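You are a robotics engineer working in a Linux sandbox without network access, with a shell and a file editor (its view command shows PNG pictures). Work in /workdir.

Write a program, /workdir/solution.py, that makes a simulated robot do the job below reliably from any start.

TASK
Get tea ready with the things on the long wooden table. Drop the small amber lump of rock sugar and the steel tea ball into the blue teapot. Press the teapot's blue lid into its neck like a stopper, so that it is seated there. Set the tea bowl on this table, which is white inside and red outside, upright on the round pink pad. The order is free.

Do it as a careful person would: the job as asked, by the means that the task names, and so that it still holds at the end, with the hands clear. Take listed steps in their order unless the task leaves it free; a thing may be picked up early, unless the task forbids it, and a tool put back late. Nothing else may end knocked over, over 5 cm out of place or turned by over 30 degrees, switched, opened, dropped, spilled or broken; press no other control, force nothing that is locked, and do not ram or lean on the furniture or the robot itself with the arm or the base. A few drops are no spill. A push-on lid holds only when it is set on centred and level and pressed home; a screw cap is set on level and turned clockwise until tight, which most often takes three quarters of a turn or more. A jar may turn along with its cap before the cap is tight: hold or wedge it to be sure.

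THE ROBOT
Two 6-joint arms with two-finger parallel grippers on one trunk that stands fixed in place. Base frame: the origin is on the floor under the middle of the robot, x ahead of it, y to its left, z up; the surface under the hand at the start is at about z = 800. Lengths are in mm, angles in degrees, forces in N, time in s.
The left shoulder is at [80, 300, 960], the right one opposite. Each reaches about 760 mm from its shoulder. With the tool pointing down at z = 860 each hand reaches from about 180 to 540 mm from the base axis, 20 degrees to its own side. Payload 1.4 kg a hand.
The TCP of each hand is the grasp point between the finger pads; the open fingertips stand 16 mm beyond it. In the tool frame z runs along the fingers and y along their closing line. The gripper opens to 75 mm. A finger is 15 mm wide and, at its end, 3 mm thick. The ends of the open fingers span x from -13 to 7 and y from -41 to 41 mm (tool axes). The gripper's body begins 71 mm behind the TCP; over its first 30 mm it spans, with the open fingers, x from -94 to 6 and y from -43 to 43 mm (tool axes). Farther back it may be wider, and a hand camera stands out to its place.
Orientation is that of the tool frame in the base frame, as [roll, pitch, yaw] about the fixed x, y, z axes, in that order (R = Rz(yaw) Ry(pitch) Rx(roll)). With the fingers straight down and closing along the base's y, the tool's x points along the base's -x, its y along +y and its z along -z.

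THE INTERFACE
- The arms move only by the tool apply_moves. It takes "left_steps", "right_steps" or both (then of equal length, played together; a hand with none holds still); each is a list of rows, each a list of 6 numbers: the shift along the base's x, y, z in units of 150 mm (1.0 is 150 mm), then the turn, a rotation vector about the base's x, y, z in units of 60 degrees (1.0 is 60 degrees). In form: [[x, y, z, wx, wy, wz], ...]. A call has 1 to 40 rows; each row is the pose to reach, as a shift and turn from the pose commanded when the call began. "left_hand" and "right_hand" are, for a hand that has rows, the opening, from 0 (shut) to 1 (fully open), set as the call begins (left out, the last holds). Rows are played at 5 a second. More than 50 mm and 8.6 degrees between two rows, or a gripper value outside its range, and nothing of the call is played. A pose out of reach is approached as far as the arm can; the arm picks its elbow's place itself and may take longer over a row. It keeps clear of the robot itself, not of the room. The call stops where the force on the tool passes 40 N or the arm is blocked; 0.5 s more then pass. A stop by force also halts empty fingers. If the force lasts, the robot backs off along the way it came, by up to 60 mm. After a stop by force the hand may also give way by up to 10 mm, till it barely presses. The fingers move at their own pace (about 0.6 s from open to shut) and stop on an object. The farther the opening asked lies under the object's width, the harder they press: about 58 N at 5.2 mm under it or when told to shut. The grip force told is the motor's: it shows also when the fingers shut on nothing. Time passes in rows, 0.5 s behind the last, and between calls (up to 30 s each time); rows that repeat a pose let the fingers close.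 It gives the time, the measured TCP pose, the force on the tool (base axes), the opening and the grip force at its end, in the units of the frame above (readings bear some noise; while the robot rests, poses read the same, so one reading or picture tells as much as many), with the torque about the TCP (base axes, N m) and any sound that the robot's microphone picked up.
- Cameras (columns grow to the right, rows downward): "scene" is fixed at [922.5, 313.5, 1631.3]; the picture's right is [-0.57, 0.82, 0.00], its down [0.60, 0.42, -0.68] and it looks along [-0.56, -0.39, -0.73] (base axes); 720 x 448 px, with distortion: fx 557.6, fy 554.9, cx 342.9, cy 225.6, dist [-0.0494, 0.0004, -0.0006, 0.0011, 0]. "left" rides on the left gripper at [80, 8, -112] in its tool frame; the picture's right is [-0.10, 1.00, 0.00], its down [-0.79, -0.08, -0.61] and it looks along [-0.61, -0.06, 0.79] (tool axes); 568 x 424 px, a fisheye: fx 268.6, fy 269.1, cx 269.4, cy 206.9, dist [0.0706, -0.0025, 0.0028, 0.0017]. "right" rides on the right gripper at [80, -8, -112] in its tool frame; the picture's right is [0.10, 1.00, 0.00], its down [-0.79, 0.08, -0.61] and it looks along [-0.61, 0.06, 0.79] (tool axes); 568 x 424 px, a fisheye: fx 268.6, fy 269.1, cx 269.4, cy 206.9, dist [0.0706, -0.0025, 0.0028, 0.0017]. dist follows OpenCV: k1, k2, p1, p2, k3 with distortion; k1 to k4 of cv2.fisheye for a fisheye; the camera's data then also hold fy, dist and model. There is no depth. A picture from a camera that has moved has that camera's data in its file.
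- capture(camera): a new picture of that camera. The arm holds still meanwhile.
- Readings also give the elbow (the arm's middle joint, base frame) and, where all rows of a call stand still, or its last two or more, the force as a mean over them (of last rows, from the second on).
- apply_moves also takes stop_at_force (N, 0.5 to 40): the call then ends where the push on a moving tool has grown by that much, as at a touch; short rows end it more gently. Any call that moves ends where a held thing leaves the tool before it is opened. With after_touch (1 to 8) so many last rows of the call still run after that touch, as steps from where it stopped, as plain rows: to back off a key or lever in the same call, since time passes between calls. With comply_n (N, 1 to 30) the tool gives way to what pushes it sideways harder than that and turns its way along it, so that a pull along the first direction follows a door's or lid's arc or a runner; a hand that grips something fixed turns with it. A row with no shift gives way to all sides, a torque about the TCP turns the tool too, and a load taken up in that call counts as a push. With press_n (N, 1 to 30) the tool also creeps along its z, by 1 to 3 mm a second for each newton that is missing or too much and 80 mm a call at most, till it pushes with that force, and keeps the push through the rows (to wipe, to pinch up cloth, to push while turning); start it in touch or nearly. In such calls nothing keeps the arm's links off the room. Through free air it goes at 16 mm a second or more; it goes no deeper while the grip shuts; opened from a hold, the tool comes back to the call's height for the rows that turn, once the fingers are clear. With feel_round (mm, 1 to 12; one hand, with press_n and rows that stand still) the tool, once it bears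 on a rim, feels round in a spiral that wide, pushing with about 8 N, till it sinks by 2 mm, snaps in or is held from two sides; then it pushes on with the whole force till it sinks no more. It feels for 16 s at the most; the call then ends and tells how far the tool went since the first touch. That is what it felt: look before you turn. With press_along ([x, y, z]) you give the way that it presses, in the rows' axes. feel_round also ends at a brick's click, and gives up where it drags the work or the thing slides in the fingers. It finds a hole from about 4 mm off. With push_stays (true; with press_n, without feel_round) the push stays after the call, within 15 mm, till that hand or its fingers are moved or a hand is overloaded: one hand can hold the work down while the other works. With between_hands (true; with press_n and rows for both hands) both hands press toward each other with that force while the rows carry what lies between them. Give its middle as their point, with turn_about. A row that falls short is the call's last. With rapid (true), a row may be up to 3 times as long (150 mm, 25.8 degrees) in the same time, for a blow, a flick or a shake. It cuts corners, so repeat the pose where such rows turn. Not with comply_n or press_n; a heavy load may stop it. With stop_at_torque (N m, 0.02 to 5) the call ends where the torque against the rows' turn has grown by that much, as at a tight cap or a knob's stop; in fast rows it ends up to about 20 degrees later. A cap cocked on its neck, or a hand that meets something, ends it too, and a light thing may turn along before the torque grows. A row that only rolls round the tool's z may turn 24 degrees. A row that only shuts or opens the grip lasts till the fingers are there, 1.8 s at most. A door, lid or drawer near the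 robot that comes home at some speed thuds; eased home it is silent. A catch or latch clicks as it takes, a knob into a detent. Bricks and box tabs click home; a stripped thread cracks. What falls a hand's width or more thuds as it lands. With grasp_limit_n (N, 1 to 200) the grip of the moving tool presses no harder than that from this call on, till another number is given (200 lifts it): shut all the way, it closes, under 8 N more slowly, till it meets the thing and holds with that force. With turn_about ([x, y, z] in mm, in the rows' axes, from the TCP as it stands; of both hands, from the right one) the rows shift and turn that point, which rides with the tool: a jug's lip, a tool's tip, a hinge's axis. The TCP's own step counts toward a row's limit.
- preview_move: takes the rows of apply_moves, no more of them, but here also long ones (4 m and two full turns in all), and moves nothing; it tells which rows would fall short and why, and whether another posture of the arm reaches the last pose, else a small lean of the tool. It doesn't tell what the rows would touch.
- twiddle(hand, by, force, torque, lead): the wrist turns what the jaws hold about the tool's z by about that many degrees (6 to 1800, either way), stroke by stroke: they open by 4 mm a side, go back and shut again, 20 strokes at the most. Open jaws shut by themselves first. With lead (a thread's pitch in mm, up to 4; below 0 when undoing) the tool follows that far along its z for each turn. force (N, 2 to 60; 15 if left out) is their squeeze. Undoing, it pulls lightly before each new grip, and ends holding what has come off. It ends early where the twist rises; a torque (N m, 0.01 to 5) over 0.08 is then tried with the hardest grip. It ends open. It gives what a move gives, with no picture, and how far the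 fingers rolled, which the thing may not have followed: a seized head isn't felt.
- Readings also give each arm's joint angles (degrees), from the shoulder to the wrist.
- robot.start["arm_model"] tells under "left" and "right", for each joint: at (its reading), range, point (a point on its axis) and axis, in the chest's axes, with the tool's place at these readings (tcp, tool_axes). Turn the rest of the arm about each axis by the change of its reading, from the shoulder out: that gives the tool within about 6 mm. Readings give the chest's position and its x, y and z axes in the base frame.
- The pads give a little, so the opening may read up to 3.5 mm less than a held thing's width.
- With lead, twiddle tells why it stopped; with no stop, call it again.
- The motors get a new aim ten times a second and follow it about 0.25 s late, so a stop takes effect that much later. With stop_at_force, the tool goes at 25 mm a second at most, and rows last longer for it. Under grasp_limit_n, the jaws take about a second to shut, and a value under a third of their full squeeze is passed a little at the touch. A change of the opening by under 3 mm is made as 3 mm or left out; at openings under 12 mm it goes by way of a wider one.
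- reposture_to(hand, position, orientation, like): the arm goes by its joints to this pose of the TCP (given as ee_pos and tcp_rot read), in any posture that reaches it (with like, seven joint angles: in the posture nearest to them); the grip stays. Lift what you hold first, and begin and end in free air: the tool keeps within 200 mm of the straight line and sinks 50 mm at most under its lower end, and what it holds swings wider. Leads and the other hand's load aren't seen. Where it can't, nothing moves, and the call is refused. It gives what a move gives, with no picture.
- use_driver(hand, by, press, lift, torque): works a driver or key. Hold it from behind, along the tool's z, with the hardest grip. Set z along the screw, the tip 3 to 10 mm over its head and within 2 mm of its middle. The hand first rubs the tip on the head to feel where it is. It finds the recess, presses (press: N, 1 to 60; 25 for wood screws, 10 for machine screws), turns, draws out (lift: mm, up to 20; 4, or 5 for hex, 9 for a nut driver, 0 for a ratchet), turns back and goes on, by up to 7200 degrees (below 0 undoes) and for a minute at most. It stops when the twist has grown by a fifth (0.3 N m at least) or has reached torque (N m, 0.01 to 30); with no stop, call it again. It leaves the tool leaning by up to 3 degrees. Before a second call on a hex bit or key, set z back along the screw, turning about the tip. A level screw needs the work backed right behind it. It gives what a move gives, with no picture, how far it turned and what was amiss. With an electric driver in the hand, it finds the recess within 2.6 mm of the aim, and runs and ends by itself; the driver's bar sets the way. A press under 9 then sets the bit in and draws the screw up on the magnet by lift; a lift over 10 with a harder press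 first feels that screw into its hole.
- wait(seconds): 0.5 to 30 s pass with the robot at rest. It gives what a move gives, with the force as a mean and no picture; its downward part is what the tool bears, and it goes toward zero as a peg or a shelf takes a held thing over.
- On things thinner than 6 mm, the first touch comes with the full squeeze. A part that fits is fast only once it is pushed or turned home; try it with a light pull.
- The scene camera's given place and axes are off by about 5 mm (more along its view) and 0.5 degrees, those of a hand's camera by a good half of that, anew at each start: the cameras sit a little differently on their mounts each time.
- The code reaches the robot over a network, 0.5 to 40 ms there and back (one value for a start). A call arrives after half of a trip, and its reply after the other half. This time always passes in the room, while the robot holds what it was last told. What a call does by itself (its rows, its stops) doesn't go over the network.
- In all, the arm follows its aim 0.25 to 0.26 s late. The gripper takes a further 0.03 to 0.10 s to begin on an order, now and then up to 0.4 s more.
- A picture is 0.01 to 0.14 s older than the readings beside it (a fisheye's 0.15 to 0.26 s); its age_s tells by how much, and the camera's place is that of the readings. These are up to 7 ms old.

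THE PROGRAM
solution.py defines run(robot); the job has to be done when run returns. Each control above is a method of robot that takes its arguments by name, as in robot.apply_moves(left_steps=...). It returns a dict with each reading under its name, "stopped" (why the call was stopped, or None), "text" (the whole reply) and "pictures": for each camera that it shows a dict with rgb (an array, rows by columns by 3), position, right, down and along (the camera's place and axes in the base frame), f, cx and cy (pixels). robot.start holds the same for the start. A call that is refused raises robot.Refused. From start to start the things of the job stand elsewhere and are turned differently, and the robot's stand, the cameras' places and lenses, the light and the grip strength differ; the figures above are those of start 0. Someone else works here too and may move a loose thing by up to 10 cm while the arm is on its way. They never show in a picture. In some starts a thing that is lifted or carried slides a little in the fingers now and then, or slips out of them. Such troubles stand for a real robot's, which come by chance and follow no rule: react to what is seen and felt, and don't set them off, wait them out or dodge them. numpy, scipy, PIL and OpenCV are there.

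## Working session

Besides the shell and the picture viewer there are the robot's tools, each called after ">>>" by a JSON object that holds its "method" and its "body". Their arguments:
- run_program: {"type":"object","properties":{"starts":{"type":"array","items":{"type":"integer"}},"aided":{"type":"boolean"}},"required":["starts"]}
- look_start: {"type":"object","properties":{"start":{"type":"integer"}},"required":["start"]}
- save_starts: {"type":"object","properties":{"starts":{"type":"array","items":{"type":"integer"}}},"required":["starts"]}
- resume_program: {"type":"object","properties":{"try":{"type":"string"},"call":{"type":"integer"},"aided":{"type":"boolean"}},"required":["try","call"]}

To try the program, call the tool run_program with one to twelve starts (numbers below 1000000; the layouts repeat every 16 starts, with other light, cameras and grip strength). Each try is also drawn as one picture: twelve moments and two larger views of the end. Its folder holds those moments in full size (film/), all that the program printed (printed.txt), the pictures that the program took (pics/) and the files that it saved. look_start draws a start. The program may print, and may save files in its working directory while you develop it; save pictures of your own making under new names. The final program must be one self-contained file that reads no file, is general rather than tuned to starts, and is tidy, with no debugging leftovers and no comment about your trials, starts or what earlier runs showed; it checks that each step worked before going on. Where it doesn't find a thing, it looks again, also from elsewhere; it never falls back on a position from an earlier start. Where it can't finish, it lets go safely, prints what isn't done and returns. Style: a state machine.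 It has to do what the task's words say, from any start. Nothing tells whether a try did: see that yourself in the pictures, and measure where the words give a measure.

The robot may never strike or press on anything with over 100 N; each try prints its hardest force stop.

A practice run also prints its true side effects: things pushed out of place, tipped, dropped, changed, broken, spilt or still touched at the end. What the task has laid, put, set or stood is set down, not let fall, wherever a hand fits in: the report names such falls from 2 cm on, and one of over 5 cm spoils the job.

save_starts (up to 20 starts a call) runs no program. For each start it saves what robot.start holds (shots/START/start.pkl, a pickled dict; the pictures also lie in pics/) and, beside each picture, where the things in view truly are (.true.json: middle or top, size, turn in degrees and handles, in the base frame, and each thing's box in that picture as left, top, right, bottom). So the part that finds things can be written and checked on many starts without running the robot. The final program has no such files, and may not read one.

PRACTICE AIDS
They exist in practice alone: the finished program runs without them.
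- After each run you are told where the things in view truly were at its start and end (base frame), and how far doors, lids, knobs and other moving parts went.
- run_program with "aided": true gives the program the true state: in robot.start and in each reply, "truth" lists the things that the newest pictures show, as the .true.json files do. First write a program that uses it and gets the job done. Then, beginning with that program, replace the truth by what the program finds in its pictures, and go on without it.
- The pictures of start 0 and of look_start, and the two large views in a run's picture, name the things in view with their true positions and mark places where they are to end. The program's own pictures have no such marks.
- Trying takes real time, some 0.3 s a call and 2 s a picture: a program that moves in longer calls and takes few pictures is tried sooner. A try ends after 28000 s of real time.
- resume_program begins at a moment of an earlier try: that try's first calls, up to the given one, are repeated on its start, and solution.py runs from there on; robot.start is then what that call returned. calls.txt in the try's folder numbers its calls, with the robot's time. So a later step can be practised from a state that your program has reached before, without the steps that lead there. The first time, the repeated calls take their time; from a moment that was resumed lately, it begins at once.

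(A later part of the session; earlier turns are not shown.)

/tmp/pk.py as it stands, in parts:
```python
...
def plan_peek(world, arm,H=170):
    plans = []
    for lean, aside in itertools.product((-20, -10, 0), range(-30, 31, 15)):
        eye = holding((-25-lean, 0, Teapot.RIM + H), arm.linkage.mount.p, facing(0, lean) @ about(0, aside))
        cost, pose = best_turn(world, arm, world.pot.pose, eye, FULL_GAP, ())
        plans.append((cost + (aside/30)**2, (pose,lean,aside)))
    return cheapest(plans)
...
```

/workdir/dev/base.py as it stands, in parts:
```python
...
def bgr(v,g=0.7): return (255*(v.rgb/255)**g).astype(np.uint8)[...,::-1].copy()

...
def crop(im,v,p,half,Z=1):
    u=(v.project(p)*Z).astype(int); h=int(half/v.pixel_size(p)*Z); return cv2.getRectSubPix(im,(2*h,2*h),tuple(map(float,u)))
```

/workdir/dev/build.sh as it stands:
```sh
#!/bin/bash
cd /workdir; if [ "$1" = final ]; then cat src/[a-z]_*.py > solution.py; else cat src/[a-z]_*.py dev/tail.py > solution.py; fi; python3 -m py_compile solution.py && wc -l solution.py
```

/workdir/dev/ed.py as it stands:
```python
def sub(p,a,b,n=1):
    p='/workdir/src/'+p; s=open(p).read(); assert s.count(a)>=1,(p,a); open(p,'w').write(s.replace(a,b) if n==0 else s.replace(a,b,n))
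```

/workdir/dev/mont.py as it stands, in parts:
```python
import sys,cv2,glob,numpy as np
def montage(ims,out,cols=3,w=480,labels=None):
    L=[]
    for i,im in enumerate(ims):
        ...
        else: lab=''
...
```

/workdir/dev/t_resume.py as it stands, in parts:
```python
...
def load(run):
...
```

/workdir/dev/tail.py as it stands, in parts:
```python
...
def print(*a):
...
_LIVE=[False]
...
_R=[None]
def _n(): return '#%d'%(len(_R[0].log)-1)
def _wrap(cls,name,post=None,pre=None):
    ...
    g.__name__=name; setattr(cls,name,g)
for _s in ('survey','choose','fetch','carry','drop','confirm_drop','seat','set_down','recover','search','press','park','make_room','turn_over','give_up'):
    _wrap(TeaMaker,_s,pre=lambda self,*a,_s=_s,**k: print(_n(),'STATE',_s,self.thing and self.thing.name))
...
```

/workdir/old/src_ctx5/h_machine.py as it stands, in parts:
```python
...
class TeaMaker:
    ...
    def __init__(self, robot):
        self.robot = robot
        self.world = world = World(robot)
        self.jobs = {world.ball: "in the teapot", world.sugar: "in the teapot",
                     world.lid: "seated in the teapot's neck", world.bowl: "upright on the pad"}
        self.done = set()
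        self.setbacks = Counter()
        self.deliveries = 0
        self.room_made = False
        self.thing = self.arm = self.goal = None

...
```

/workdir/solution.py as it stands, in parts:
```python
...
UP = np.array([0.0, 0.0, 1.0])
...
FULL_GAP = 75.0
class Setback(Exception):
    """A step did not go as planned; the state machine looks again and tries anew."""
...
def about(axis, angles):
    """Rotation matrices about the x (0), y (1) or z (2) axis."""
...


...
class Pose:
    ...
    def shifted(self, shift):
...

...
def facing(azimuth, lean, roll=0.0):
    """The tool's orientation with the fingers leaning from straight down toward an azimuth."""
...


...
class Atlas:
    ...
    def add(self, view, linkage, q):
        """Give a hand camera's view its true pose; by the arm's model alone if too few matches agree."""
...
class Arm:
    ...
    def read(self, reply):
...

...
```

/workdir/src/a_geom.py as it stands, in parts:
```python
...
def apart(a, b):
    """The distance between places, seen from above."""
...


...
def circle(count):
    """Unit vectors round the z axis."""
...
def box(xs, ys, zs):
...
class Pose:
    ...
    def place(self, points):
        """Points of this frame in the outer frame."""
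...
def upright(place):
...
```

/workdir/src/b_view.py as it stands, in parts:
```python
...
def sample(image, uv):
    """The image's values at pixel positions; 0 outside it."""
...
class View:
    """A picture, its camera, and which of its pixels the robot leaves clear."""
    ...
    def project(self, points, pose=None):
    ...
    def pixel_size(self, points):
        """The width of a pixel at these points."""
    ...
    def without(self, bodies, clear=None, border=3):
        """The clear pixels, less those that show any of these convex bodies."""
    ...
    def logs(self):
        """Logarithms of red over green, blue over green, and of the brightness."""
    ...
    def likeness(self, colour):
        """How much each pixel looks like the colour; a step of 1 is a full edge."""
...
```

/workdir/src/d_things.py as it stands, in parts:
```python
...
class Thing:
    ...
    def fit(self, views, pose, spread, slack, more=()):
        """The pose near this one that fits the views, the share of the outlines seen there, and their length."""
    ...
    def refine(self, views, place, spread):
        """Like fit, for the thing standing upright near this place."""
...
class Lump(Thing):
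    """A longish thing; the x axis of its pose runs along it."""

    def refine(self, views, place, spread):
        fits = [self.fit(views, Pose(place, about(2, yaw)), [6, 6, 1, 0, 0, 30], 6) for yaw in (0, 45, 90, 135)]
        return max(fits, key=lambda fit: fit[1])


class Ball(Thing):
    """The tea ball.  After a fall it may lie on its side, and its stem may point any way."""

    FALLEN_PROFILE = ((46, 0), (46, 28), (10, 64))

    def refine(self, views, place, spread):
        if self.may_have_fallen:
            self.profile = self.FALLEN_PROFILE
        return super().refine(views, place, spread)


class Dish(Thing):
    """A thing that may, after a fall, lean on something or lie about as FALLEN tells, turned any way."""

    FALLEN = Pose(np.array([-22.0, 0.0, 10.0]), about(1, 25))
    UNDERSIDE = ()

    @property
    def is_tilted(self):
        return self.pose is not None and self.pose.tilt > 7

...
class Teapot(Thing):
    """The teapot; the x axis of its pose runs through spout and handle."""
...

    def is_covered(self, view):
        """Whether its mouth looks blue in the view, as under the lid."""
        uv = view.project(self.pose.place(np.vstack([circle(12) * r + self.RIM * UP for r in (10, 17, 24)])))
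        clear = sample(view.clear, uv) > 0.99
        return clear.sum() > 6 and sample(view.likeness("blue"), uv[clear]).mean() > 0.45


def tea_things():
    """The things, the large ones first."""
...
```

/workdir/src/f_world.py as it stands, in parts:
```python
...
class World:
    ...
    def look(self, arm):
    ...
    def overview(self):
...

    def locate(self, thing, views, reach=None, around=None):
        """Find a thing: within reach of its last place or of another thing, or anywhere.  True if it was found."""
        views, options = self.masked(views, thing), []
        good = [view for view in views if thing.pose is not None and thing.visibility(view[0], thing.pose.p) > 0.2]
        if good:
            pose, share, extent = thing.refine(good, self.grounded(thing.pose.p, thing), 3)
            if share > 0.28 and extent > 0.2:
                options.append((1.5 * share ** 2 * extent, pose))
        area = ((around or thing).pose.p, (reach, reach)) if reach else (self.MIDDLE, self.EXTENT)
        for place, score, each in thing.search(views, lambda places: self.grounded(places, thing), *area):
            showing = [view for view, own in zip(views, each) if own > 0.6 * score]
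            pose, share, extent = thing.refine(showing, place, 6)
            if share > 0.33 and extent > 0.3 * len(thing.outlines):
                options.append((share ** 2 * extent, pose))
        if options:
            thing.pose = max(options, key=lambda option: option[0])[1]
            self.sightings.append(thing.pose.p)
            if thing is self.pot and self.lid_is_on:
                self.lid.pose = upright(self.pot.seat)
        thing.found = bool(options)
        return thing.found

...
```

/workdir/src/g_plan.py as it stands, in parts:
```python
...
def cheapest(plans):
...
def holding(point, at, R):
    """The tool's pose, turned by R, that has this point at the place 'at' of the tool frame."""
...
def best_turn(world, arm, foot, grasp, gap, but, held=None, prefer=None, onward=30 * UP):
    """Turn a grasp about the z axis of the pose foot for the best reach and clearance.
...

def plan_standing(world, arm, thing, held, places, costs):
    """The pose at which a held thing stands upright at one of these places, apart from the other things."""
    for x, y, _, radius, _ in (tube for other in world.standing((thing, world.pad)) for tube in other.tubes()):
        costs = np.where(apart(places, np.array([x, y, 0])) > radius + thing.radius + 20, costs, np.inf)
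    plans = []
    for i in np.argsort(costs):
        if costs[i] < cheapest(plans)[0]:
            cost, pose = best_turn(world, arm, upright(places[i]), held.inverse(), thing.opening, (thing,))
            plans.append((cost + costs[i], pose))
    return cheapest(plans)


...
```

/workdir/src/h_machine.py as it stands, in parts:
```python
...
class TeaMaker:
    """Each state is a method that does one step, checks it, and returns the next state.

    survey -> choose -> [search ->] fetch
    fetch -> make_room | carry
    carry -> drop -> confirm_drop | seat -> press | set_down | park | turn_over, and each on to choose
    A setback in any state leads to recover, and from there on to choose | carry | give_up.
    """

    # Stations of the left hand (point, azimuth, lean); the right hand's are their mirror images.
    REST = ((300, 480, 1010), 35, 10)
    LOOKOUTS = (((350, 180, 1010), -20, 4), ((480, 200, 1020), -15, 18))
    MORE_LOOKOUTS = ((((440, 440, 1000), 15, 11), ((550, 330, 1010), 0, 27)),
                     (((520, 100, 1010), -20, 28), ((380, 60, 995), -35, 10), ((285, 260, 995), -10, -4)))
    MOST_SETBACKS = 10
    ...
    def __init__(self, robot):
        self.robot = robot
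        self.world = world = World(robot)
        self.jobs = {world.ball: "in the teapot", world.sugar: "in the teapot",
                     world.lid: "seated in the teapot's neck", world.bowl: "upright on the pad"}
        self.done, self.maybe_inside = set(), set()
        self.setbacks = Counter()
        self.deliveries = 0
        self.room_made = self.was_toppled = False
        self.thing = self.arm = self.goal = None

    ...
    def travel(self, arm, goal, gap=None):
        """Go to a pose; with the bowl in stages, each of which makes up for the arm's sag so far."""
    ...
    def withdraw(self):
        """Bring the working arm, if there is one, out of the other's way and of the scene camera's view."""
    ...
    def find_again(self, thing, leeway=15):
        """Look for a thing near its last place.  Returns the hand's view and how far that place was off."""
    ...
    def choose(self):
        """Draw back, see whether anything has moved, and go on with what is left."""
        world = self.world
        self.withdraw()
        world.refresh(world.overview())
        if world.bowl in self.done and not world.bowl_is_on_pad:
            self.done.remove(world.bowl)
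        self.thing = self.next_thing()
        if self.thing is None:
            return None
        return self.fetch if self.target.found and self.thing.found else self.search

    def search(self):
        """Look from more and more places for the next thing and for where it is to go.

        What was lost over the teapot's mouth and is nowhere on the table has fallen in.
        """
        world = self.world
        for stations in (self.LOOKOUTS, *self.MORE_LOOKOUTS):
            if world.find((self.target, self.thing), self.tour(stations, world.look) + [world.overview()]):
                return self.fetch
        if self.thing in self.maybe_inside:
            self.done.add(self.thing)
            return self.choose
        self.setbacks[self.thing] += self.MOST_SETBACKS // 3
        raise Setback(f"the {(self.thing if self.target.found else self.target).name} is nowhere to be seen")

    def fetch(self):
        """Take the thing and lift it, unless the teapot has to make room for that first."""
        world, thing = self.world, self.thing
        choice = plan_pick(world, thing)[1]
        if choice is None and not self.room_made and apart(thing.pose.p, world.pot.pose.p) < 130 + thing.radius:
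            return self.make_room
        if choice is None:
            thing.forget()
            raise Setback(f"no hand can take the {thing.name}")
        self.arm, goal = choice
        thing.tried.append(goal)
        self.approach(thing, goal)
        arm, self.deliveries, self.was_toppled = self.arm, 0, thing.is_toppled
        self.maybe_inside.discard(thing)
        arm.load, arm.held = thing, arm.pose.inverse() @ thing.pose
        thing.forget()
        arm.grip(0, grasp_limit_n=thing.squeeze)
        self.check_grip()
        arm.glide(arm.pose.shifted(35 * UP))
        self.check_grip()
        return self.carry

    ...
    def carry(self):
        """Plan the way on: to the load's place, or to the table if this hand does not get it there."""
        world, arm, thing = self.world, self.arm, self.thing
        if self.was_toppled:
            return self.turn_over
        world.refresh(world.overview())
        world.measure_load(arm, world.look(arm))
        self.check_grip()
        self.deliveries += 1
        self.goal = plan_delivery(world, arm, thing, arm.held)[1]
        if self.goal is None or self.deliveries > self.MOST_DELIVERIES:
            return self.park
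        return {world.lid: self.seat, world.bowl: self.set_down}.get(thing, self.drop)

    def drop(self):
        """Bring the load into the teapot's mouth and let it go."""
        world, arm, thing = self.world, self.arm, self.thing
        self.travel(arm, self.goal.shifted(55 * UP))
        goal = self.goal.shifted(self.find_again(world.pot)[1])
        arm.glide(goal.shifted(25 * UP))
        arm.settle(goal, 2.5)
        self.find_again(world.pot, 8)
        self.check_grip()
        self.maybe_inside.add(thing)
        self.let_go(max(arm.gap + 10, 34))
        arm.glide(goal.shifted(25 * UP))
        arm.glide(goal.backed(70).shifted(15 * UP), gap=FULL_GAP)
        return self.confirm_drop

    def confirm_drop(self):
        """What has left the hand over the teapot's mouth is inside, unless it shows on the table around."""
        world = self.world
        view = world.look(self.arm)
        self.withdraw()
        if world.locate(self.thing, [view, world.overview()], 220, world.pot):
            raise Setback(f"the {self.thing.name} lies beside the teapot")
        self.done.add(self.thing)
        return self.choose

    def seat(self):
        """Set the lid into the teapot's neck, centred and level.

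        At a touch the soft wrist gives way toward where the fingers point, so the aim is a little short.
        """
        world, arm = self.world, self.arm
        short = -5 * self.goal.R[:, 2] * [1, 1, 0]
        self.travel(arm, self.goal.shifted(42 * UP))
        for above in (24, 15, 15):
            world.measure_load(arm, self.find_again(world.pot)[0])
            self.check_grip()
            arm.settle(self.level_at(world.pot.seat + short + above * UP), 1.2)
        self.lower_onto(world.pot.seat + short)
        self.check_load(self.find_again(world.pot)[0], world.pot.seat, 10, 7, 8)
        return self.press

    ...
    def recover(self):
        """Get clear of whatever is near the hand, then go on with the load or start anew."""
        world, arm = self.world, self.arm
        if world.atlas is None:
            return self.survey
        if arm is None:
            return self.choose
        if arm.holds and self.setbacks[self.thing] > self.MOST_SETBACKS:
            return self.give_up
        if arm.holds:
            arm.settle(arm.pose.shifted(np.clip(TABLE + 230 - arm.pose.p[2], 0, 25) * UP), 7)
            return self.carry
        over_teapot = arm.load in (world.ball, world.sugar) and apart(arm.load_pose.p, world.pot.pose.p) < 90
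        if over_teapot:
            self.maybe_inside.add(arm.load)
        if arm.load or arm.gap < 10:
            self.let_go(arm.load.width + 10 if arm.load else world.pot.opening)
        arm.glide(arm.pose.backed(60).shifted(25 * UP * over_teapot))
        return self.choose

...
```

```bash
cd /workdir && cat > /tmp/e10.py <<'EOF'
exec(open('/workdir/dev/ed.py').read())
sub('g_plan.py','''def plan_standing(''','''def plan_peek(world):
    """The arm and the pose at which its camera, straight above the teapot, sees all of the bottom."""
    plans = []
    for arm, lean, aside in itertools.product(world.arms, (-20, -10), range(-30, 31, 15)):
        eye = holding((0, 0, Teapot.RIM + 185), arm.linkage.mount.p, facing(0, lean) @ about(0, aside))
        cost, pose = best_turn(world, arm, world.pot.pose, eye, FULL_GAP, ())
        plans.append((cost + (aside / 30) ** 2, (arm, pose)))
    return cheapest(plans)


def plan_standing(''')
sub('d_things.py','''    def is_covered(self, view):''','''    def contains(self, thing, view):
        return True

    def is_covered(self, view):''')
sub('h_machine.py','''    survey -> choose -> [search ->] fetch
    fetch -> make_room | carry
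    carry -> drop -> confirm_drop | seat -> press | set_down | park | turn_over, and each on to choose
''','''    survey -> choose -> [look_inside ->] [search ->] fetch
    fetch -> make_room | carry
    carry -> drop -> look_inside | seat -> press | set_down | park | turn_over, and each on to choose
''')
sub('h_machine.py','''        self.done, self.maybe_inside = set(), set()
''','''        self.done = set()
''')
sub('h_machine.py','''        if self.thing is None:
            return None
''','''        if self.thing is None:
            return None
        if self.thing in (world.ball, world.sugar) and self.thing.may_have_fallen and world.pot.found:
            return self.look_inside
''')
sub('h_machine.py','''        """Look from more and more places for the next thing and for where it is to go.

        What was lost over the teapot's mouth and is nowhere on the table has fallen in.
        """
''','''        """Look from more and more places for the next thing and for where it is to go."""
''')
sub('h_machine.py','''        if self.thing in self.maybe_inside:
            self.done.add(self.thing)
            return self.choose
''','')
sub('h_machine.py','''        self.maybe_inside.discard(thing)
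''','')
sub('h_machine.py','''        world, arm, thing = self.world, self.arm, self.thing
        self.travel(arm, self.goal.shifted(55 * UP))''','''        world, arm = self.world, self.arm
        self.travel(arm, self.goal.shifted(55 * UP))''')
sub('h_machine.py','''        self.maybe_inside.add(thing)
''','')
sub('h_machine.py','''        return self.confirm_drop

    def confirm_drop(self):
        """What has left the hand over the teapot's mouth is inside, unless it shows on the table around."""
        world = self.world
        view = world.look(self.arm)
        self.withdraw()
        if world.locate(self.thing, [view, world.overview()], 220, world.pot):
            raise Setback(f"the {self.thing.name} lies beside the teapot")
        self.done.add(self.thing)
        return self.choose
''','''        return self.look_inside

    def look_inside(self):
        """See whether the thing that has left the hand lies in the teapot."""
        pot, choice = self.world.pot, plan_peek(self.world)[1]
        if choice is not None:
            if self.arm is not choice[0]:
                self.withdraw()
            self.arm, goal = choice
            self.travel(self.arm, goal, FULL_GAP)
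            if pot.contains(self.thing, self.find_again(pot)[0]):
                self.done.add(self.thing)
                return self.choose
        self.withdraw()
        return self.search
''')
sub('h_machine.py','''        if over_teapot:
            self.maybe_inside.add(arm.load)
''','')
sub('f_world.py','''    def locate(self, thing, views, reach=None, around=None):
        """Find a thing: within reach of its last place or of another thing, or anywhere.  True if it was found."""''','''    def locate(self, thing, views, reach=None):
        """Find a thing, within reach of its last place or anywhere.  True if it was found."""''')
sub('f_world.py','''((around or thing).pose.p, (reach, reach))''','''(thing.pose.p, (reach, reach))''')
EOF
python3 /tmp/e10.py && sed -i "s/'confirm_drop'/'look_inside'/" dev/tail.py && cat >> dev/tail.py <<'EOF'
_wrap(Teapot,'contains',post=lambda self,r,c,t,v: (print('  ',_n(),'contains',t.name,r),_LIVE[0] or _pk.dump((t.name,self.pose.p,v.pose.p,v.pose.R,np.uint8(v.rgb),np.uint8(v.clear),v.focal,v.centre,v.dist),open('peek%d.pkl'%len(_R[0].log),'wb'))))
EOF
cat > dev/x_peek.py <<'EOF'

# ---- dev only: also peek into the empty teapot; stop after ball and sugar ----
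_survey=TeaMaker.survey
def survey(self):
    _survey(self); w=self.world
    del self.jobs[w.bowl]; del self.jobs[w.lid]
    self.arm,goal=plan_peek(w)[1]; self.travel(self.arm,goal,FULL_GAP); w.pot.contains(w.pad,self.find_again(w.pot)[0])
    return self.choose
TeaMaker.survey=survey
EOF
dev/build.sh && cat dev/x_peek.py >> solution.py
```

```text
1875 solution.py
```

>>> {"method": "run_program", "body": {"starts": [0,1,4,13,22,39], "aided": true}}

```text
start 0: the program ran to its end; ended at 157 s after 76 calls; force stops 0; side effects: none; picture: runs/051_start0/film.png
truly, at the start (base frame, mm): rock sugar lump middle [497.0, 245.0, 808.0], turned -77.0 degrees; teapot middle [492.0, 55.0, 858.0], turned -89.0 degrees; filled tea ball middle [381.0, 189.0, 832.0], turned 103.0 degrees; teapot lid middle [406.0, -188.0, 827.0], turned 71.0 degrees; tea bowl middle [327.0, 73.0, 827.0], turned 141.0 degrees; quilted pot pad middle [740.0, -115.0, 807.0]
truly, at the end (base frame, mm): rock sugar lump middle [475.0, 86.0, 816.0], turned 105.0 degrees; teapot middle [492.0, 55.0, 858.0], turned -89.0 degrees; filled tea ball middle [520.0, 37.0, 837.0], turned 32.0 degrees; teapot lid middle [406.0, -188.0, 827.0], turned 71.0 degrees; tea bowl middle [327.0, 73.0, 827.0], turned 141.0 degrees; quilted pot pad middle [740.0, -115.0, 807.0]
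#76 END calls 77 cpu 21 MB 321

start 1: the program ran to its end; ended at 161 s after 73 calls; force stops 0; side effects: none; picture: runs/051_start1/film.png
truly, at the start (base frame, mm): rock sugar lump middle [526.0, 119.0, 808.0], turned -22.0 degrees; teapot middle [470.0, -130.0, 858.0], turned 90.0 degrees; filled tea ball middle [427.0, 188.0, 832.0], turned 170.0 degrees; teapot lid middle [489.0, -327.0, 827.0], turned 50.0 degrees; tea bowl middle [337.0, -71.0, 827.0], turned -90.0 degrees; quilted pot pad middle [740.0, -115.0, 807.0]
truly, at the end (base frame, mm): rock sugar lump middle [500.0, -119.0, 815.0], turned -55.0 degrees; teapot middle [470.0, -130.0, 858.0], turned 90.0 degrees; teapot lid middle [489.0, -327.0, 827.0], turned 50.0 degrees; tea bowl middle [337.0, -71.0, 827.0], turned -90.0 degrees; quilted pot pad middle [740.0, -115.0, 807.0]
#73 END calls 74 cpu 23 MB 328

start 4: the program ran to its end; ended at 189 s after 89 calls; force stops 0; side effects: none; picture: runs/051_start4/film.png
truly, at the start (base frame, mm): rock sugar lump middle [656.0, 36.0, 808.0], turned 118.0 degrees; teapot middle [520.0, -254.0, 858.0], turned 90.0 degrees; filled tea ball middle [424.0, -67.0, 832.0], turned 21.0 degrees; teapot lid middle [416.0, -463.0, 827.0], turned -119.0 degrees; tea bowl middle [390.0, -258.0, 827.0], turned 90.0 degrees; quilted pot pad middle [790.0, -265.0, 807.0]
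truly, at the end (base frame, mm): rock sugar lump middle [490.0, -266.0, 816.0], turned -141.0 degrees; teapot middle [520.0, -254.0, 858.0], turned 90.0 degrees; teapot lid middle [416.0, -463.0, 827.0], turned -119.0 degrees; tea bowl middle [390.0, -258.0, 827.0], turned 90.0 degrees; quilted pot pad middle [790.0, -265.0, 807.0]
#89 END calls 90 cpu 26 MB 339

start 13: the program ran to its end; ended at 158 s after 72 calls; force stops 0; side effects: none; picture: runs/051_start13/film.png
truly, at the start (base frame, mm): rock sugar lump middle [508.0, 69.0, 808.0], turned -145.0 degrees; teapot middle [482.0, -121.0, 858.0], turned 87.0 degrees; filled tea ball middle [350.0, -33.0, 832.0], turned 117.0 degrees; teapot lid middle [517.0, -410.0, 827.0], turned 29.0 degrees; tea bowl middle [318.0, -164.0, 827.0], turned -78.0 degrees; quilted pot pad middle [740.0, -115.0, 807.0]
truly, at the end (base frame, mm): rock sugar lump middle [451.0, -136.0, 814.0], turned 119.0 degrees; teapot middle [482.0, -121.0, 858.0], turned 87.0 degrees; teapot lid middle [517.0, -410.0, 827.0], turned 29.0 degrees; tea bowl middle [318.0, -164.0, 827.0], turned -78.0 degrees; quilted pot pad middle [740.0, -115.0, 807.0]
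#72 END calls 73 cpu 23 MB 332

start 22: the program ran to its end; ended at 138 s after 70 calls; force stops 0; side effects: none; picture: runs/051_start22/film.png
truly, at the start (base frame, mm): rock sugar lump middle [595.0, 346.0, 808.0], turned -85.0 degrees; teapot middle [435.0, 153.0, 858.0], turned 96.0 degrees; filled tea ball middle [478.0, 320.0, 832.0], turned -176.0 degrees; teapot lid middle [400.0, -214.0, 827.0], turned 36.0 degrees; tea bowl middle [290.0, 125.0, 827.0], turned 90.0 degrees; quilted pot pad middle [690.0, 35.0, 807.0]
truly, at the end (base frame, mm): rock sugar lump middle [409.0, 168.0, 815.0], turned 77.0 degrees; teapot middle [435.0, 153.0, 858.0], turned 96.0 degrees; filled tea ball middle [442.0, 145.0, 839.0], turned 162.0 degrees; teapot lid middle [400.0, -214.0, 827.0], turned 36.0 degrees; tea bowl middle [290.0, 125.0, 827.0], turned 90.0 degrees; quilted pot pad middle [690.0, 35.0, 807.0]
#70 END calls 71 cpu 21 MB 348

start 39: the program ran to its end; ended at 132 s after 67 calls; force stops 0; side effects: none; picture: runs/051_start39/film.png
truly, at the start (base frame, mm): rock sugar lump middle [382.0, 350.0, 808.0], turned 149.0 degrees; teapot middle [420.0, 193.0, 858.0], turned 90.0 degrees; filled tea ball middle [367.0, 425.0, 832.0], turned -147.0 degrees; teapot lid middle [437.0, -163.0, 827.0], turned 58.0 degrees; tea bowl middle [276.0, 150.0, 827.0], turned 2.0 degrees; quilted pot pad middle [690.0, 35.0, 807.0]
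truly, at the end (base frame, mm): rock sugar lump middle [415.0, 217.0, 815.0], turned 79.0 degrees; teapot middle [420.0, 193.0, 858.0], turned 90.0 degrees; filled tea ball middle [441.0, 158.0, 833.0], turned -176.0 degrees; teapot lid middle [437.0, -163.0, 827.0], turned 58.0 degrees; tea bowl middle [276.0, 150.0, 827.0], turned 2.0 degrees; quilted pot pad middle [690.0, 35.0, 807.0]
#67 END calls 68 cpu 23 MB 346
```

```bash
cd /workdir && cat > dev/peeks.py <<'EOF'
exec(open('/workdir/dev/base.py').read())
import os
def peeks(pat):
    out=[]
    for r in sorted(glob.glob('/workdir/runs/'+pat)):
        for f in sorted(glob.glob(r+'/peek*.pkl'),key=lambda f:int(f.split('peek')[-1][:-4])):
            name,pot,p,R,rgb,clear,foc,cen,dist=pickle.load(open(f,'rb'))
            v=View(dict(rgb=rgb,right=R[:,0],down=R[:,1],along=R[:,2],position=p,f=foc[0],fy=foc[1],cx=cen[0],cy=cen[1],dist=dist,model='fisheye')); v.clear=np.float32(clear)
            out.append((r.split('/')[-1],name,pot,v))
    return out
if __name__=='__main__':
    ims=[];labs=[]
    for r,name,pot,v in peeks(sys.argv[1]):
        im=cv2.resize(bgr(v,1),None,fx=3,fy=3,interpolation=cv2.INTER_CUBIC)
        for u in v.project(pot+circle(24)*32+116*UP): cv2.circle(im,tuple(np.round((u+.5)*3-.5).astype(int)),1,(0,255,0),-1)
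        ims.append(crop(im,v,pot+116*UP,55,3)); labs.append(r[4:]+' '+name)
    montage(ims,'/workdir/pics/m.png',int(sys.argv[2]),int(sys.argv[3]),labs)
EOF
python3 dev/peeks.py '051_*' 6 300; grep -h -A3 'look_inside' runs/051_start4/trace.txt | cut -c1-200
```

```text
#35 STATE look_inside tea ball
   #37 locate teapot 1 True [ 519.1 -259.5  800.9]  [-0.8 -0.   0.6] (K 0.83 2.9)
   #37 contains tea ball True
#37 STATE choose tea ball
--
#85 STATE look_inside sugar
   #87 locate teapot 1 True [ 518.2 -260.2  800.9]  [-1.  -0.3  0.9] (K 0.86 2.9) (0.40 0.84 2.9)
   #87 contains sugar True
#87 STATE choose sugar
```

View /workdir/pics/m.png

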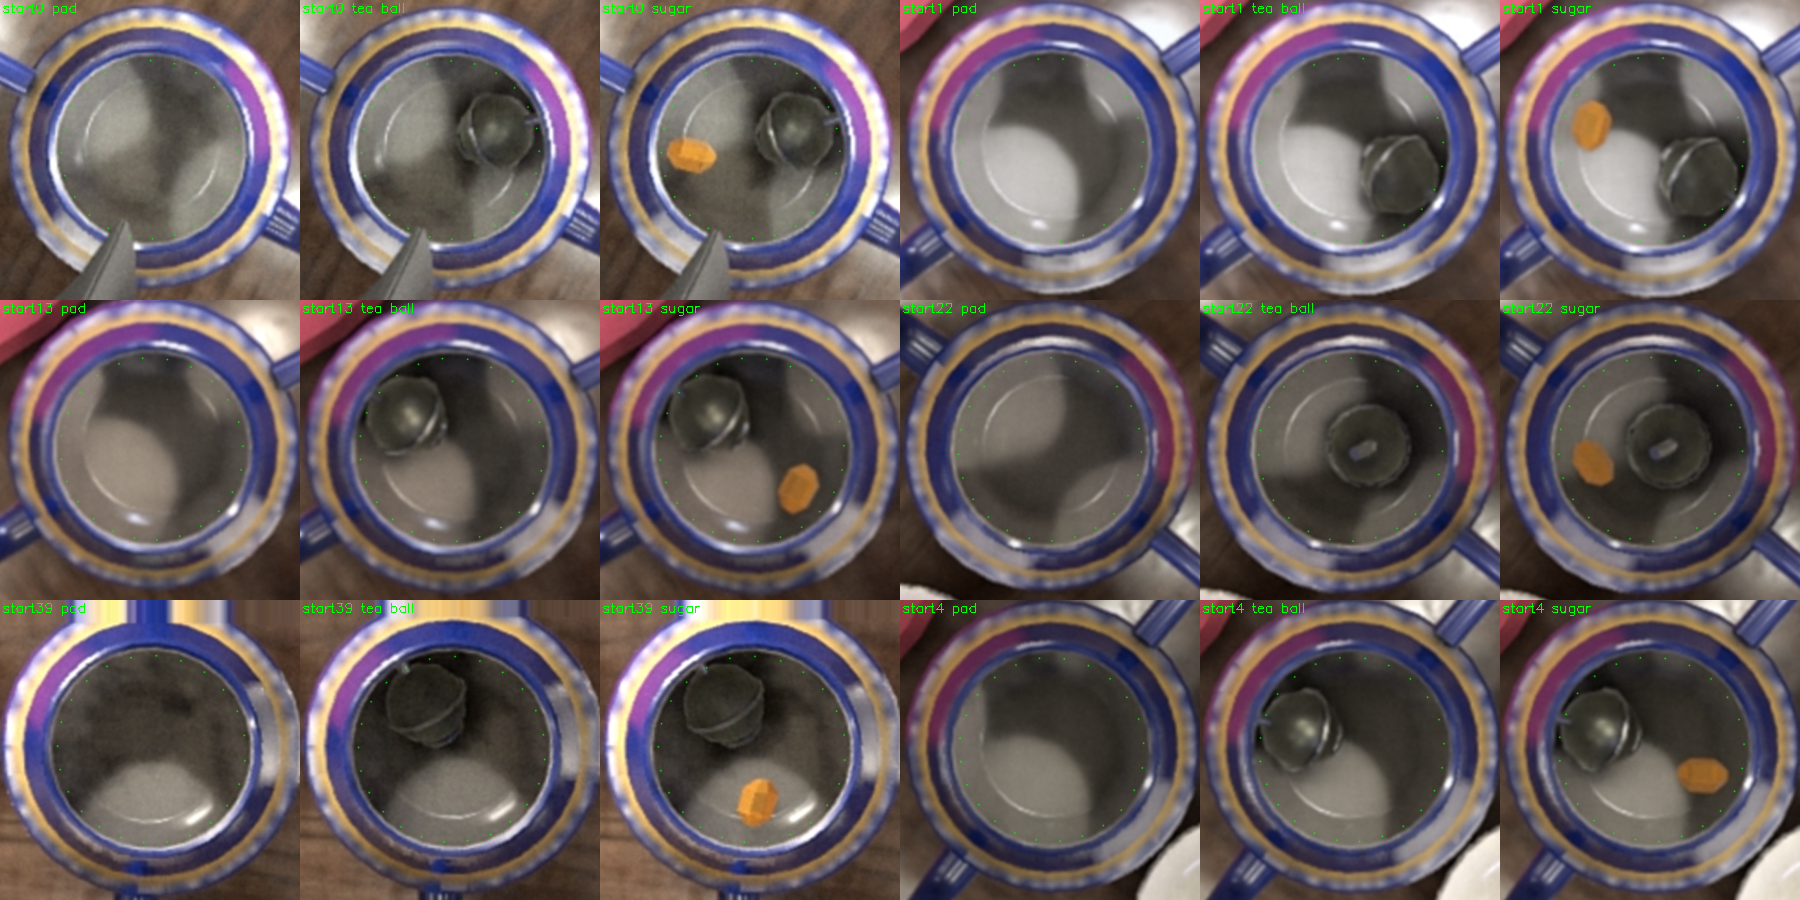

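```bash
cd /workdir && cat > dev/t_peek.py <<'EOF'
exec(open('/workdir/dev/peeks.py').read().split("if __name__")[0])
for r,name,pot,v in peeks(sys.argv[1]):
    P=upright(pot)
    mouth=v.clear-v.without([P.place(circle(24)*31+116*UP)],border=0)
    light=v.logs()[2]; m=mouth>.5
    amber=(v.likeness('amber')*mouth).sum()*v.pixel_size(pot)**2
    dog=light-cv2.GaussianBlur(light,(0,0),2)
    g=np.hypot(*np.gradient(light))
    lap=np.abs(cv2.Laplacian(light,cv2.CV_32F))
    out=[]
    for im in (g,np.abs(dog),dog):
        C=box(np.arange(-42,43,2),np.arange(-42,43,2),[22]); C=C[apart(C,0*UP)<43]
        uv=v.project(P.place(C)[:,None,None]+circle(32)[:,None]*np.array([17,18.5,20,21.5,23])[:,None])
        free=sample(mouth,uv).min(-1)>.99
        val=np.where(free,sample(im,uv).max(-1),np.nan)
        ok=free.mean(1)>.6
        out.append(np.nanpercentile(val[ok],25,axis=1).max())
    print('%-14s %-8s amber %4.0f'%(r,name,amber),'ring %.3f %.3f %.3f'%tuple(out),'area',' '.join('%.3f'%(np.mean(np.abs(dog[m])>t)) for t in (.04,.06,.1)),'neg %.3f'%np.mean(dog[m]<-.05),'light %.2f'%np.median(light[m]))
EOF
python3 dev/t_peek.py '051_*'
```

```text
051_start0     pad      amber    0 ring 0.047 0.023 0.018 area 0.037 0.011 0.001 neg 0.006 light 4.69
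051_start0     tea ball amber    0 ring 0.116 0.086 0.057 area 0.201 0.112 0.049 neg 0.074 light 4.46
051_start0     sugar    amber  427 ring 0.132 0.114 0.069 area 0.238 0.147 0.061 neg 0.102 light 4.50
051_start1     pad      amber    0 ring 0.059 0.033 0.018 area 0.069 0.012 0.001 neg 0.010 light 4.78
051_start1     tea ball amber    0 ring 0.134 0.093 0.067 area 0.207 0.102 0.045 neg 0.073 light 4.59
051_start1     sugar    amber  436 ring 0.137 0.102 0.069 area 0.221 0.125 0.053 neg 0.089 light 4.62
051_start13    pad      amber    0 ring 0.052 0.023 0.016 area 0.073 0.019 0.004 neg 0.013 light 4.55
051_start13    tea ball amber    0 ring 0.131 0.105 0.071 area 0.208 0.116 0.062 neg 0.073 light 4.19
051_start13    sugar    amber  489 ring 0.133 0.114 0.084 area 0.263 0.172 0.075 neg 0.106 light 4.31
051_start22    pad      amber    0 ring 0.051 0.022 0.017 area 0.038 0.013 0.003 neg 0.005 light 4.32
051_start22    tea ball amber    0 ring 0.132 0.098 0.080 area 0.245 0.154 0.063 neg 0.102 light 4.05
051_start22    sugar    amber  440 ring 0.111 0.080 0.067 area 0.271 0.173 0.066 neg 0.114 light 4.00
051_start39    pad      amber    0 ring 0.064 0.034 0.026 area 0.122 0.042 0.010 neg 0.042 light 4.18
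051_start39    tea ball amber    1 ring 0.170 0.122 0.107 area 0.271 0.161 0.085 neg 0.110 light 3.95
051_start39    sugar    amber  478 ring 0.148 0.116 0.116 area 0.260 0.150 0.073 neg 0.106 light 4.09
051_start4     pad      amber    0 ring 0.037 0.024 0.024 area 0.057 0.011 0.000 neg 0.010 light 4.09
051_start4     tea ball amber    0 ring 0.123 0.101 0.075 area 0.191 0.111 0.059 neg 0.068 light 4.04
051_start4     sugar    amber  478 ring 0.111 0.105 0.060 area 0.234 0.145 0.068 neg 0.093 light 4.09
```

```bash
cd /workdir && cat > dev/t_peek.py <<'EOF'
exec(open('/workdir/dev/peeks.py').read().split("if __name__")[0])
for r,name,pot,v in peeks(sys.argv[1]):
    P=upright(pot)
    mouth=v.clear-v.without([P.place(circle(24)*32+116*UP)],border=0)
    light=v.logs()[2]
    amber=(v.likeness('amber')*mouth).sum()*v.pixel_size(pot)**2
    out=[]
    for blur in (0,1.2):
      l=cv2.GaussianBlur(light,(0,0),blur) if blur else light
      C=P.place(box(*[np.arange(-42,43,2)]*2,[22]))
      uv=v.project(C[:,None,None]+circle(32)[:,None]*np.linspace(17,23,5)[:,None])
      s=sample(mouth*np.abs(l-cv2.GaussianBlur(l,(0,0),2)),uv).max(-1)
      out.append(' '.join('%.2f'%(s>t).mean(-1).max() for t in (.03,.04,.05,.06,.07)))
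    print('%-14s %-8s amber %4.0f'%(r,name,amber),' | '.join(out))
EOF
python3 dev/t_peek.py '051_*' | sort -k2,2
```

```text
051_start0     pad      amber    0 0.44 0.41 0.38 0.31 0.31 | 0.44 0.41 0.34 0.31 0.19
051_start1     pad      amber    0 0.81 0.53 0.28 0.22 0.16 | 0.69 0.38 0.19 0.09 0.03
051_start4     pad      amber    0 0.69 0.41 0.25 0.19 0.16 | 0.53 0.28 0.16 0.09 0.09
051_start0     sugar    amber  427 1.00 1.00 0.97 0.97 0.94 | 1.00 0.97 0.94 0.88 0.81
051_start1     sugar    amber  436 1.00 0.97 0.91 0.91 0.88 | 0.97 0.94 0.88 0.81 0.75
051_start4     sugar    amber  478 1.00 0.94 0.94 0.91 0.84 | 0.94 0.88 0.78 0.72 0.66
051_start0     tea ball amber    0 1.00 1.00 1.00 0.94 0.88 | 1.00 0.91 0.81 0.72 0.66
051_start1     tea ball amber    0 1.00 0.94 0.84 0.78 0.75 | 0.91 0.81 0.75 0.72 0.62
051_start4     tea ball amber    0 1.00 1.00 1.00 0.88 0.84 | 0.97 0.94 0.84 0.72 0.66
051_start13    pad      amber    0 0.69 0.53 0.38 0.31 0.28 | 0.66 0.41 0.31 0.25 0.16
051_start22    pad      amber    0 0.53 0.41 0.31 0.22 0.19 | 0.44 0.25 0.16 0.09 0.06
051_start39    pad      amber    0 0.81 0.66 0.47 0.41 0.41 | 0.69 0.50 0.41 0.38 0.31
051_start13    sugar    amber  489 1.00 0.97 0.94 0.91 0.84 | 0.97 0.91 0.81 0.72 0.69
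051_start22    sugar    amber  440 1.00 1.00 0.94 0.88 0.88 | 0.97 0.91 0.84 0.75 0.66
051_start39    sugar    amber  478 1.00 1.00 1.00 1.00 1.00 | 1.00 1.00 0.88 0.88 0.75
051_start13    tea ball amber    0 0.97 0.88 0.88 0.81 0.78 | 0.94 0.84 0.75 0.69 0.66
051_start22    tea ball amber    0 1.00 0.97 0.97 0.94 0.88 | 1.00 0.97 0.91 0.81 0.72
051_start39    tea ball amber    1 1.00 1.00 1.00 1.00 1.00 | 1.00 1.00 0.97 0.94 0.81
```

```bash
cd /workdir && cat > /tmp/e11.py <<'EOF'
exec(open('/workdir/dev/ed.py').read())
sub('d_things.py','''    def contains(self, thing, view):
        return True
''','''    def contains(self, thing, view):
        """Whether the sugar or the tea ball shows through its mouth in a view from straight above."""
        mouth = self.pose.place(circle(24) * (self.MOUTH - 2) + self.RIM * UP)
        return thing.shows_in(view, view.clear - view.without([mouth], border=0), self.pose.p)
''')
sub('d_things.py','''        return max(fits, key=lambda fit: fit[1])


class Ball''','''        return max(fits, key=lambda fit: fit[1])

    def shows_in(self, view, pixels, place):
        """Whether it shows in these pixels, round about this place: by an area of its colour."""
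        return np.sum(pixels * view.likeness(self.outlines[0].colour)) * view.pixel_size(place) ** 2 > 80


class Ball''')
sub('d_things.py','''        return super().refine(views, place, spread)


class Dish''','''        return super().refine(views, place, spread)

    def shows_in(self, view, pixels, place):
        """Whether it shows in these pixels, round about this place: grey on grey, by a sharp, round edge."""
        light = view.logs()[2]
        centres = place + box(*[np.arange(-42, 43, 2)] * 2, [22])
        uv = view.project(centres[:, None, None] + circle(32)[:, None] * np.linspace(17, 23, 5)[:, None])
        sharpness = sample(pixels * np.abs(light - cv2.GaussianBlur(light, (0, 0), 2)), uv).max(-1)
        return np.mean(sharpness > 0.06, -1).max() > 0.56


class Dish''')
sub('d_things.py','''    """A longish thing; the x axis of its pose runs along it."""''','''    """The sugar; the x axis of its pose runs along it."""''')
EOF
python3 /tmp/e11.py && cat > dev/t_peek2.py <<'EOF'
exec(open('/workdir/dev/peeks.py').read().split("if __name__")[0])
T=tea_things()
for r,name,pot,v in peeks(sys.argv[1]):
    T[1].pose=upright(pot); print(r,name,T[1].contains(T[5],v),T[1].contains(T[4],v))
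EOF
python3 dev/t_peek2.py '051_*' | sort -k2,2 | awk '{$1="";print}' | uniq -c; dev/build.sh
```

```text
      6  pad False False
      6  sugar True True
      6  tea ball True False
1889 solution.py
```

>>> {"method": "run_program", "body": {"starts": [4007,4008,4009,4010,4011,4012]}}

```text
start 4007: the program ran to its end; ended at 220 s after 124 calls; force stops 0; side effects: none; picture: runs/052_start4007/film.png
truly, at the start (base frame, mm): rock sugar lump middle [382.0, 350.0, 808.0], turned 149.0 degrees; teapot middle [420.0, 193.0, 858.0], turned 90.0 degrees; filled tea ball middle [367.0, 425.0, 832.0], turned -147.0 degrees; teapot lid middle [437.0, -163.0, 827.0], turned 58.0 degrees; tea bowl middle [276.0, 150.0, 827.0], turned 2.0 degrees; quilted pot pad middle [690.0, 35.0, 807.0]
truly, at the end (base frame, mm): teapot middle [420.0, 192.0, 858.0], turned 90.0 degrees; teapot lid middle [422.0, 188.0, 931.0], turned 93.0 degrees; tea bowl middle [675.0, 43.0, 842.0], turned 52.0 degrees; quilted pot pad middle [690.0, 35.0, 807.0]
#124 END calls 125 cpu 33 MB 316

start 4008: the program ran to its end; ended at 253 s after 142 calls; force stops 0; side effects: none; picture: runs/052_start4008/film.png
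truly, at the start (base frame, mm): rock sugar lump middle [559.0, 279.0, 808.0], turned -59.0 degrees; teapot middle [470.0, 75.0, 858.0], turned 90.0 degrees; filled tea ball middle [453.0, 267.0, 832.0], turned 100.0 degrees; teapot lid middle [446.0, -112.0, 827.0], turned 163.0 degrees; tea bowl middle [328.0, 91.0, 827.0], turned 100.0 degrees; quilted pot pad middle [740.0, 85.0, 807.0]
truly, at the end (base frame, mm): teapot middle [471.0, 74.0, 858.0], turned 90.0 degrees; teapot lid middle [473.0, 70.0, 931.0], turned 136.0 degrees; tea bowl middle [721.0, 92.0, 842.0], turned 102.0 degrees; quilted pot pad middle [740.0, 85.0, 807.0]
#73 Setback: the lid has moved
#142 END calls 143 cpu 34 MB 317

start 4009: the program ran to its end; ended at 246 s after 139 calls; force stops 0; side effects: none; picture: runs/052_start4009/film.png
truly, at the start (base frame, mm): rock sugar lump middle [476.0, 378.0, 808.0], turned 57.0 degrees; teapot middle [420.0, 69.0, 858.0], turned 90.0 degrees; filled tea ball middle [276.0, 220.0, 832.0], turned -25.0 degrees; teapot lid middle [490.0, -155.0, 827.0], turned 136.0 degrees; tea bowl middle [280.0, 99.0, 827.0], turned 89.0 degrees; quilted pot pad middle [690.0, 135.0, 807.0]
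truly, at the end (base frame, mm): teapot middle [420.0, 69.0, 858.0], turned 90.0 degrees; teapot lid middle [422.0, 67.0, 931.0], turned 161.0 degrees; tea bowl middle [673.0, 142.0, 842.0], turned 156.0 degrees; quilted pot pad middle [690.0, 135.0, 807.0]
#17 Setback: the tea ball has moved
#139 END calls 140 cpu 35 MB 318

start 4010: the program ran to its end; ended at 238 s after 136 calls; force stops 0; side effects: none; picture: runs/052_start4010/film.png
truly, at the start (base frame, mm): rock sugar lump middle [577.0, 429.0, 808.0], turned -85.0 degrees; teapot middle [436.0, 133.0, 858.0], turned 93.0 degrees; filled tea ball middle [435.0, 441.0, 832.0], turned -58.0 degrees; teapot lid middle [427.0, -192.0, 827.0], turned -131.0 degrees; tea bowl middle [272.0, 82.0, 827.0], turned -1.0 degrees; quilted pot pad middle [690.0, -15.0, 807.0]
truly, at the end (base frame, mm): teapot middle [436.0, 132.0, 858.0], turned 93.0 degrees; teapot lid middle [437.0, 129.0, 931.0], turned -100.0 degrees; tea bowl middle [680.0, -20.0, 842.0], turned -63.0 degrees; quilted pot pad middle [690.0, -15.0, 807.0]
#17 Setback: the tea ball has moved
#136 END calls 137 cpu 35 MB 342

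start 4011: the program ran to its end; ended at 230 s after 128 calls; force stops 0; side effects: none; picture: runs/052_start4011/film.png
truly, at the start (base frame, mm): rock sugar lump middle [411.0, 401.0, 808.0], turned 82.0 degrees; teapot middle [420.0, 95.0, 858.0], turned 90.0 degrees; filled tea ball middle [407.0, 293.0, 832.0], turned -11.0 degrees; teapot lid middle [455.0, -95.0, 827.0], turned 0.0 degrees; tea bowl middle [267.0, 78.0, 827.0], turned 80.0 degrees; quilted pot pad middle [690.0, -15.0, 807.0]
truly, at the end (base frame, mm): teapot middle [420.0, 95.0, 858.0], turned 90.0 degrees; teapot lid middle [420.0, 91.0, 931.0], turned 5.0 degrees; tea bowl middle [676.0, -22.0, 842.0], turned 27.0 degrees; quilted pot pad middle [690.0, -15.0, 807.0]
#128 END calls 129 cpu 34 MB 350

start 4012: the program ran to its end; ended at 235 s after 131 calls; force stops 0; side effects: none; picture: runs/052_start4012/film.png
truly, at the start (base frame, mm): rock sugar lump middle [529.0, 464.0, 808.0], turned 42.0 degrees; teapot middle [520.0, 187.0, 858.0], turned 90.0 degrees; filled tea ball middle [496.0, 347.0, 832.0], turned -109.0 degrees; teapot lid middle [415.0, 12.0, 827.0], turned 178.0 degrees; tea bowl middle [390.0, 183.0, 827.0], turned 90.0 degrees; quilted pot pad middle [790.0, 235.0, 807.0]
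truly, at the end (base frame, mm): teapot middle [520.0, 187.0, 858.0], turned 90.0 degrees; teapot lid middle [522.0, 183.0, 931.0], turned -158.0 degrees; tea bowl middle [743.0, 235.0, 842.0], turned 95.0 degrees; quilted pot pad middle [790.0, 235.0, 807.0]
#102 Setback: the tea bowl has moved
#131 END calls 132 cpu 33 MB 341
```

```bash
cd /workdir && cp solution.py old/solution_052.py && cp -r src old/src_ctx9_peek; grep -h contains runs/052_*/trace.txt | awk '{$1="";print}' | sort | uniq -c; python3 dev/t_peek.py '052_*' | sort -k2,2; python3 dev/peeks.py '052_*' 6 300
```

```text
      6  contains sugar True
      6  contains tea ball True
052_start4007  sugar    amber  440 1.00 1.00 0.97 0.91 0.84 | 1.00 0.94 0.84 0.81 0.72
052_start4008  sugar    amber  468 1.00 1.00 1.00 0.97 0.97 | 1.00 0.97 0.97 0.94 0.94
052_start4009  sugar    amber  537 1.00 0.94 0.84 0.78 0.75 | 0.88 0.78 0.62 0.56 0.53
052_start4010  sugar    amber  451 1.00 1.00 1.00 0.97 0.97 | 1.00 0.97 0.88 0.78 0.72
052_start4011  sugar    amber  468 1.00 1.00 0.97 0.97 0.94 | 1.00 0.97 0.91 0.91 0.81
052_start4012  sugar    amber  406 0.97 0.94 0.91 0.84 0.75 | 0.91 0.88 0.69 0.59 0.47
052_start4007  tea ball amber    0 1.00 1.00 1.00 0.94 0.94 | 1.00 0.97 0.91 0.81 0.75
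052_start4008  tea ball amber    0 1.00 1.00 1.00 1.00 1.00 | 1.00 1.00 1.00 0.94 0.91
052_start4009  tea ball amber    0 1.00 1.00 1.00 0.94 0.91 | 1.00 0.94 0.91 0.84 0.72
052_start4010  tea ball amber    0 1.00 1.00 0.97 0.91 0.88 | 1.00 0.94 0.84 0.78 0.72
052_start4011  tea ball amber    0 1.00 1.00 0.97 0.97 0.91 | 0.97 0.91 0.84 0.81 0.75
052_start4012  tea ball amber    0 0.97 0.91 0.88 0.84 0.78 | 0.94 0.88 0.75 0.59 0.47
```

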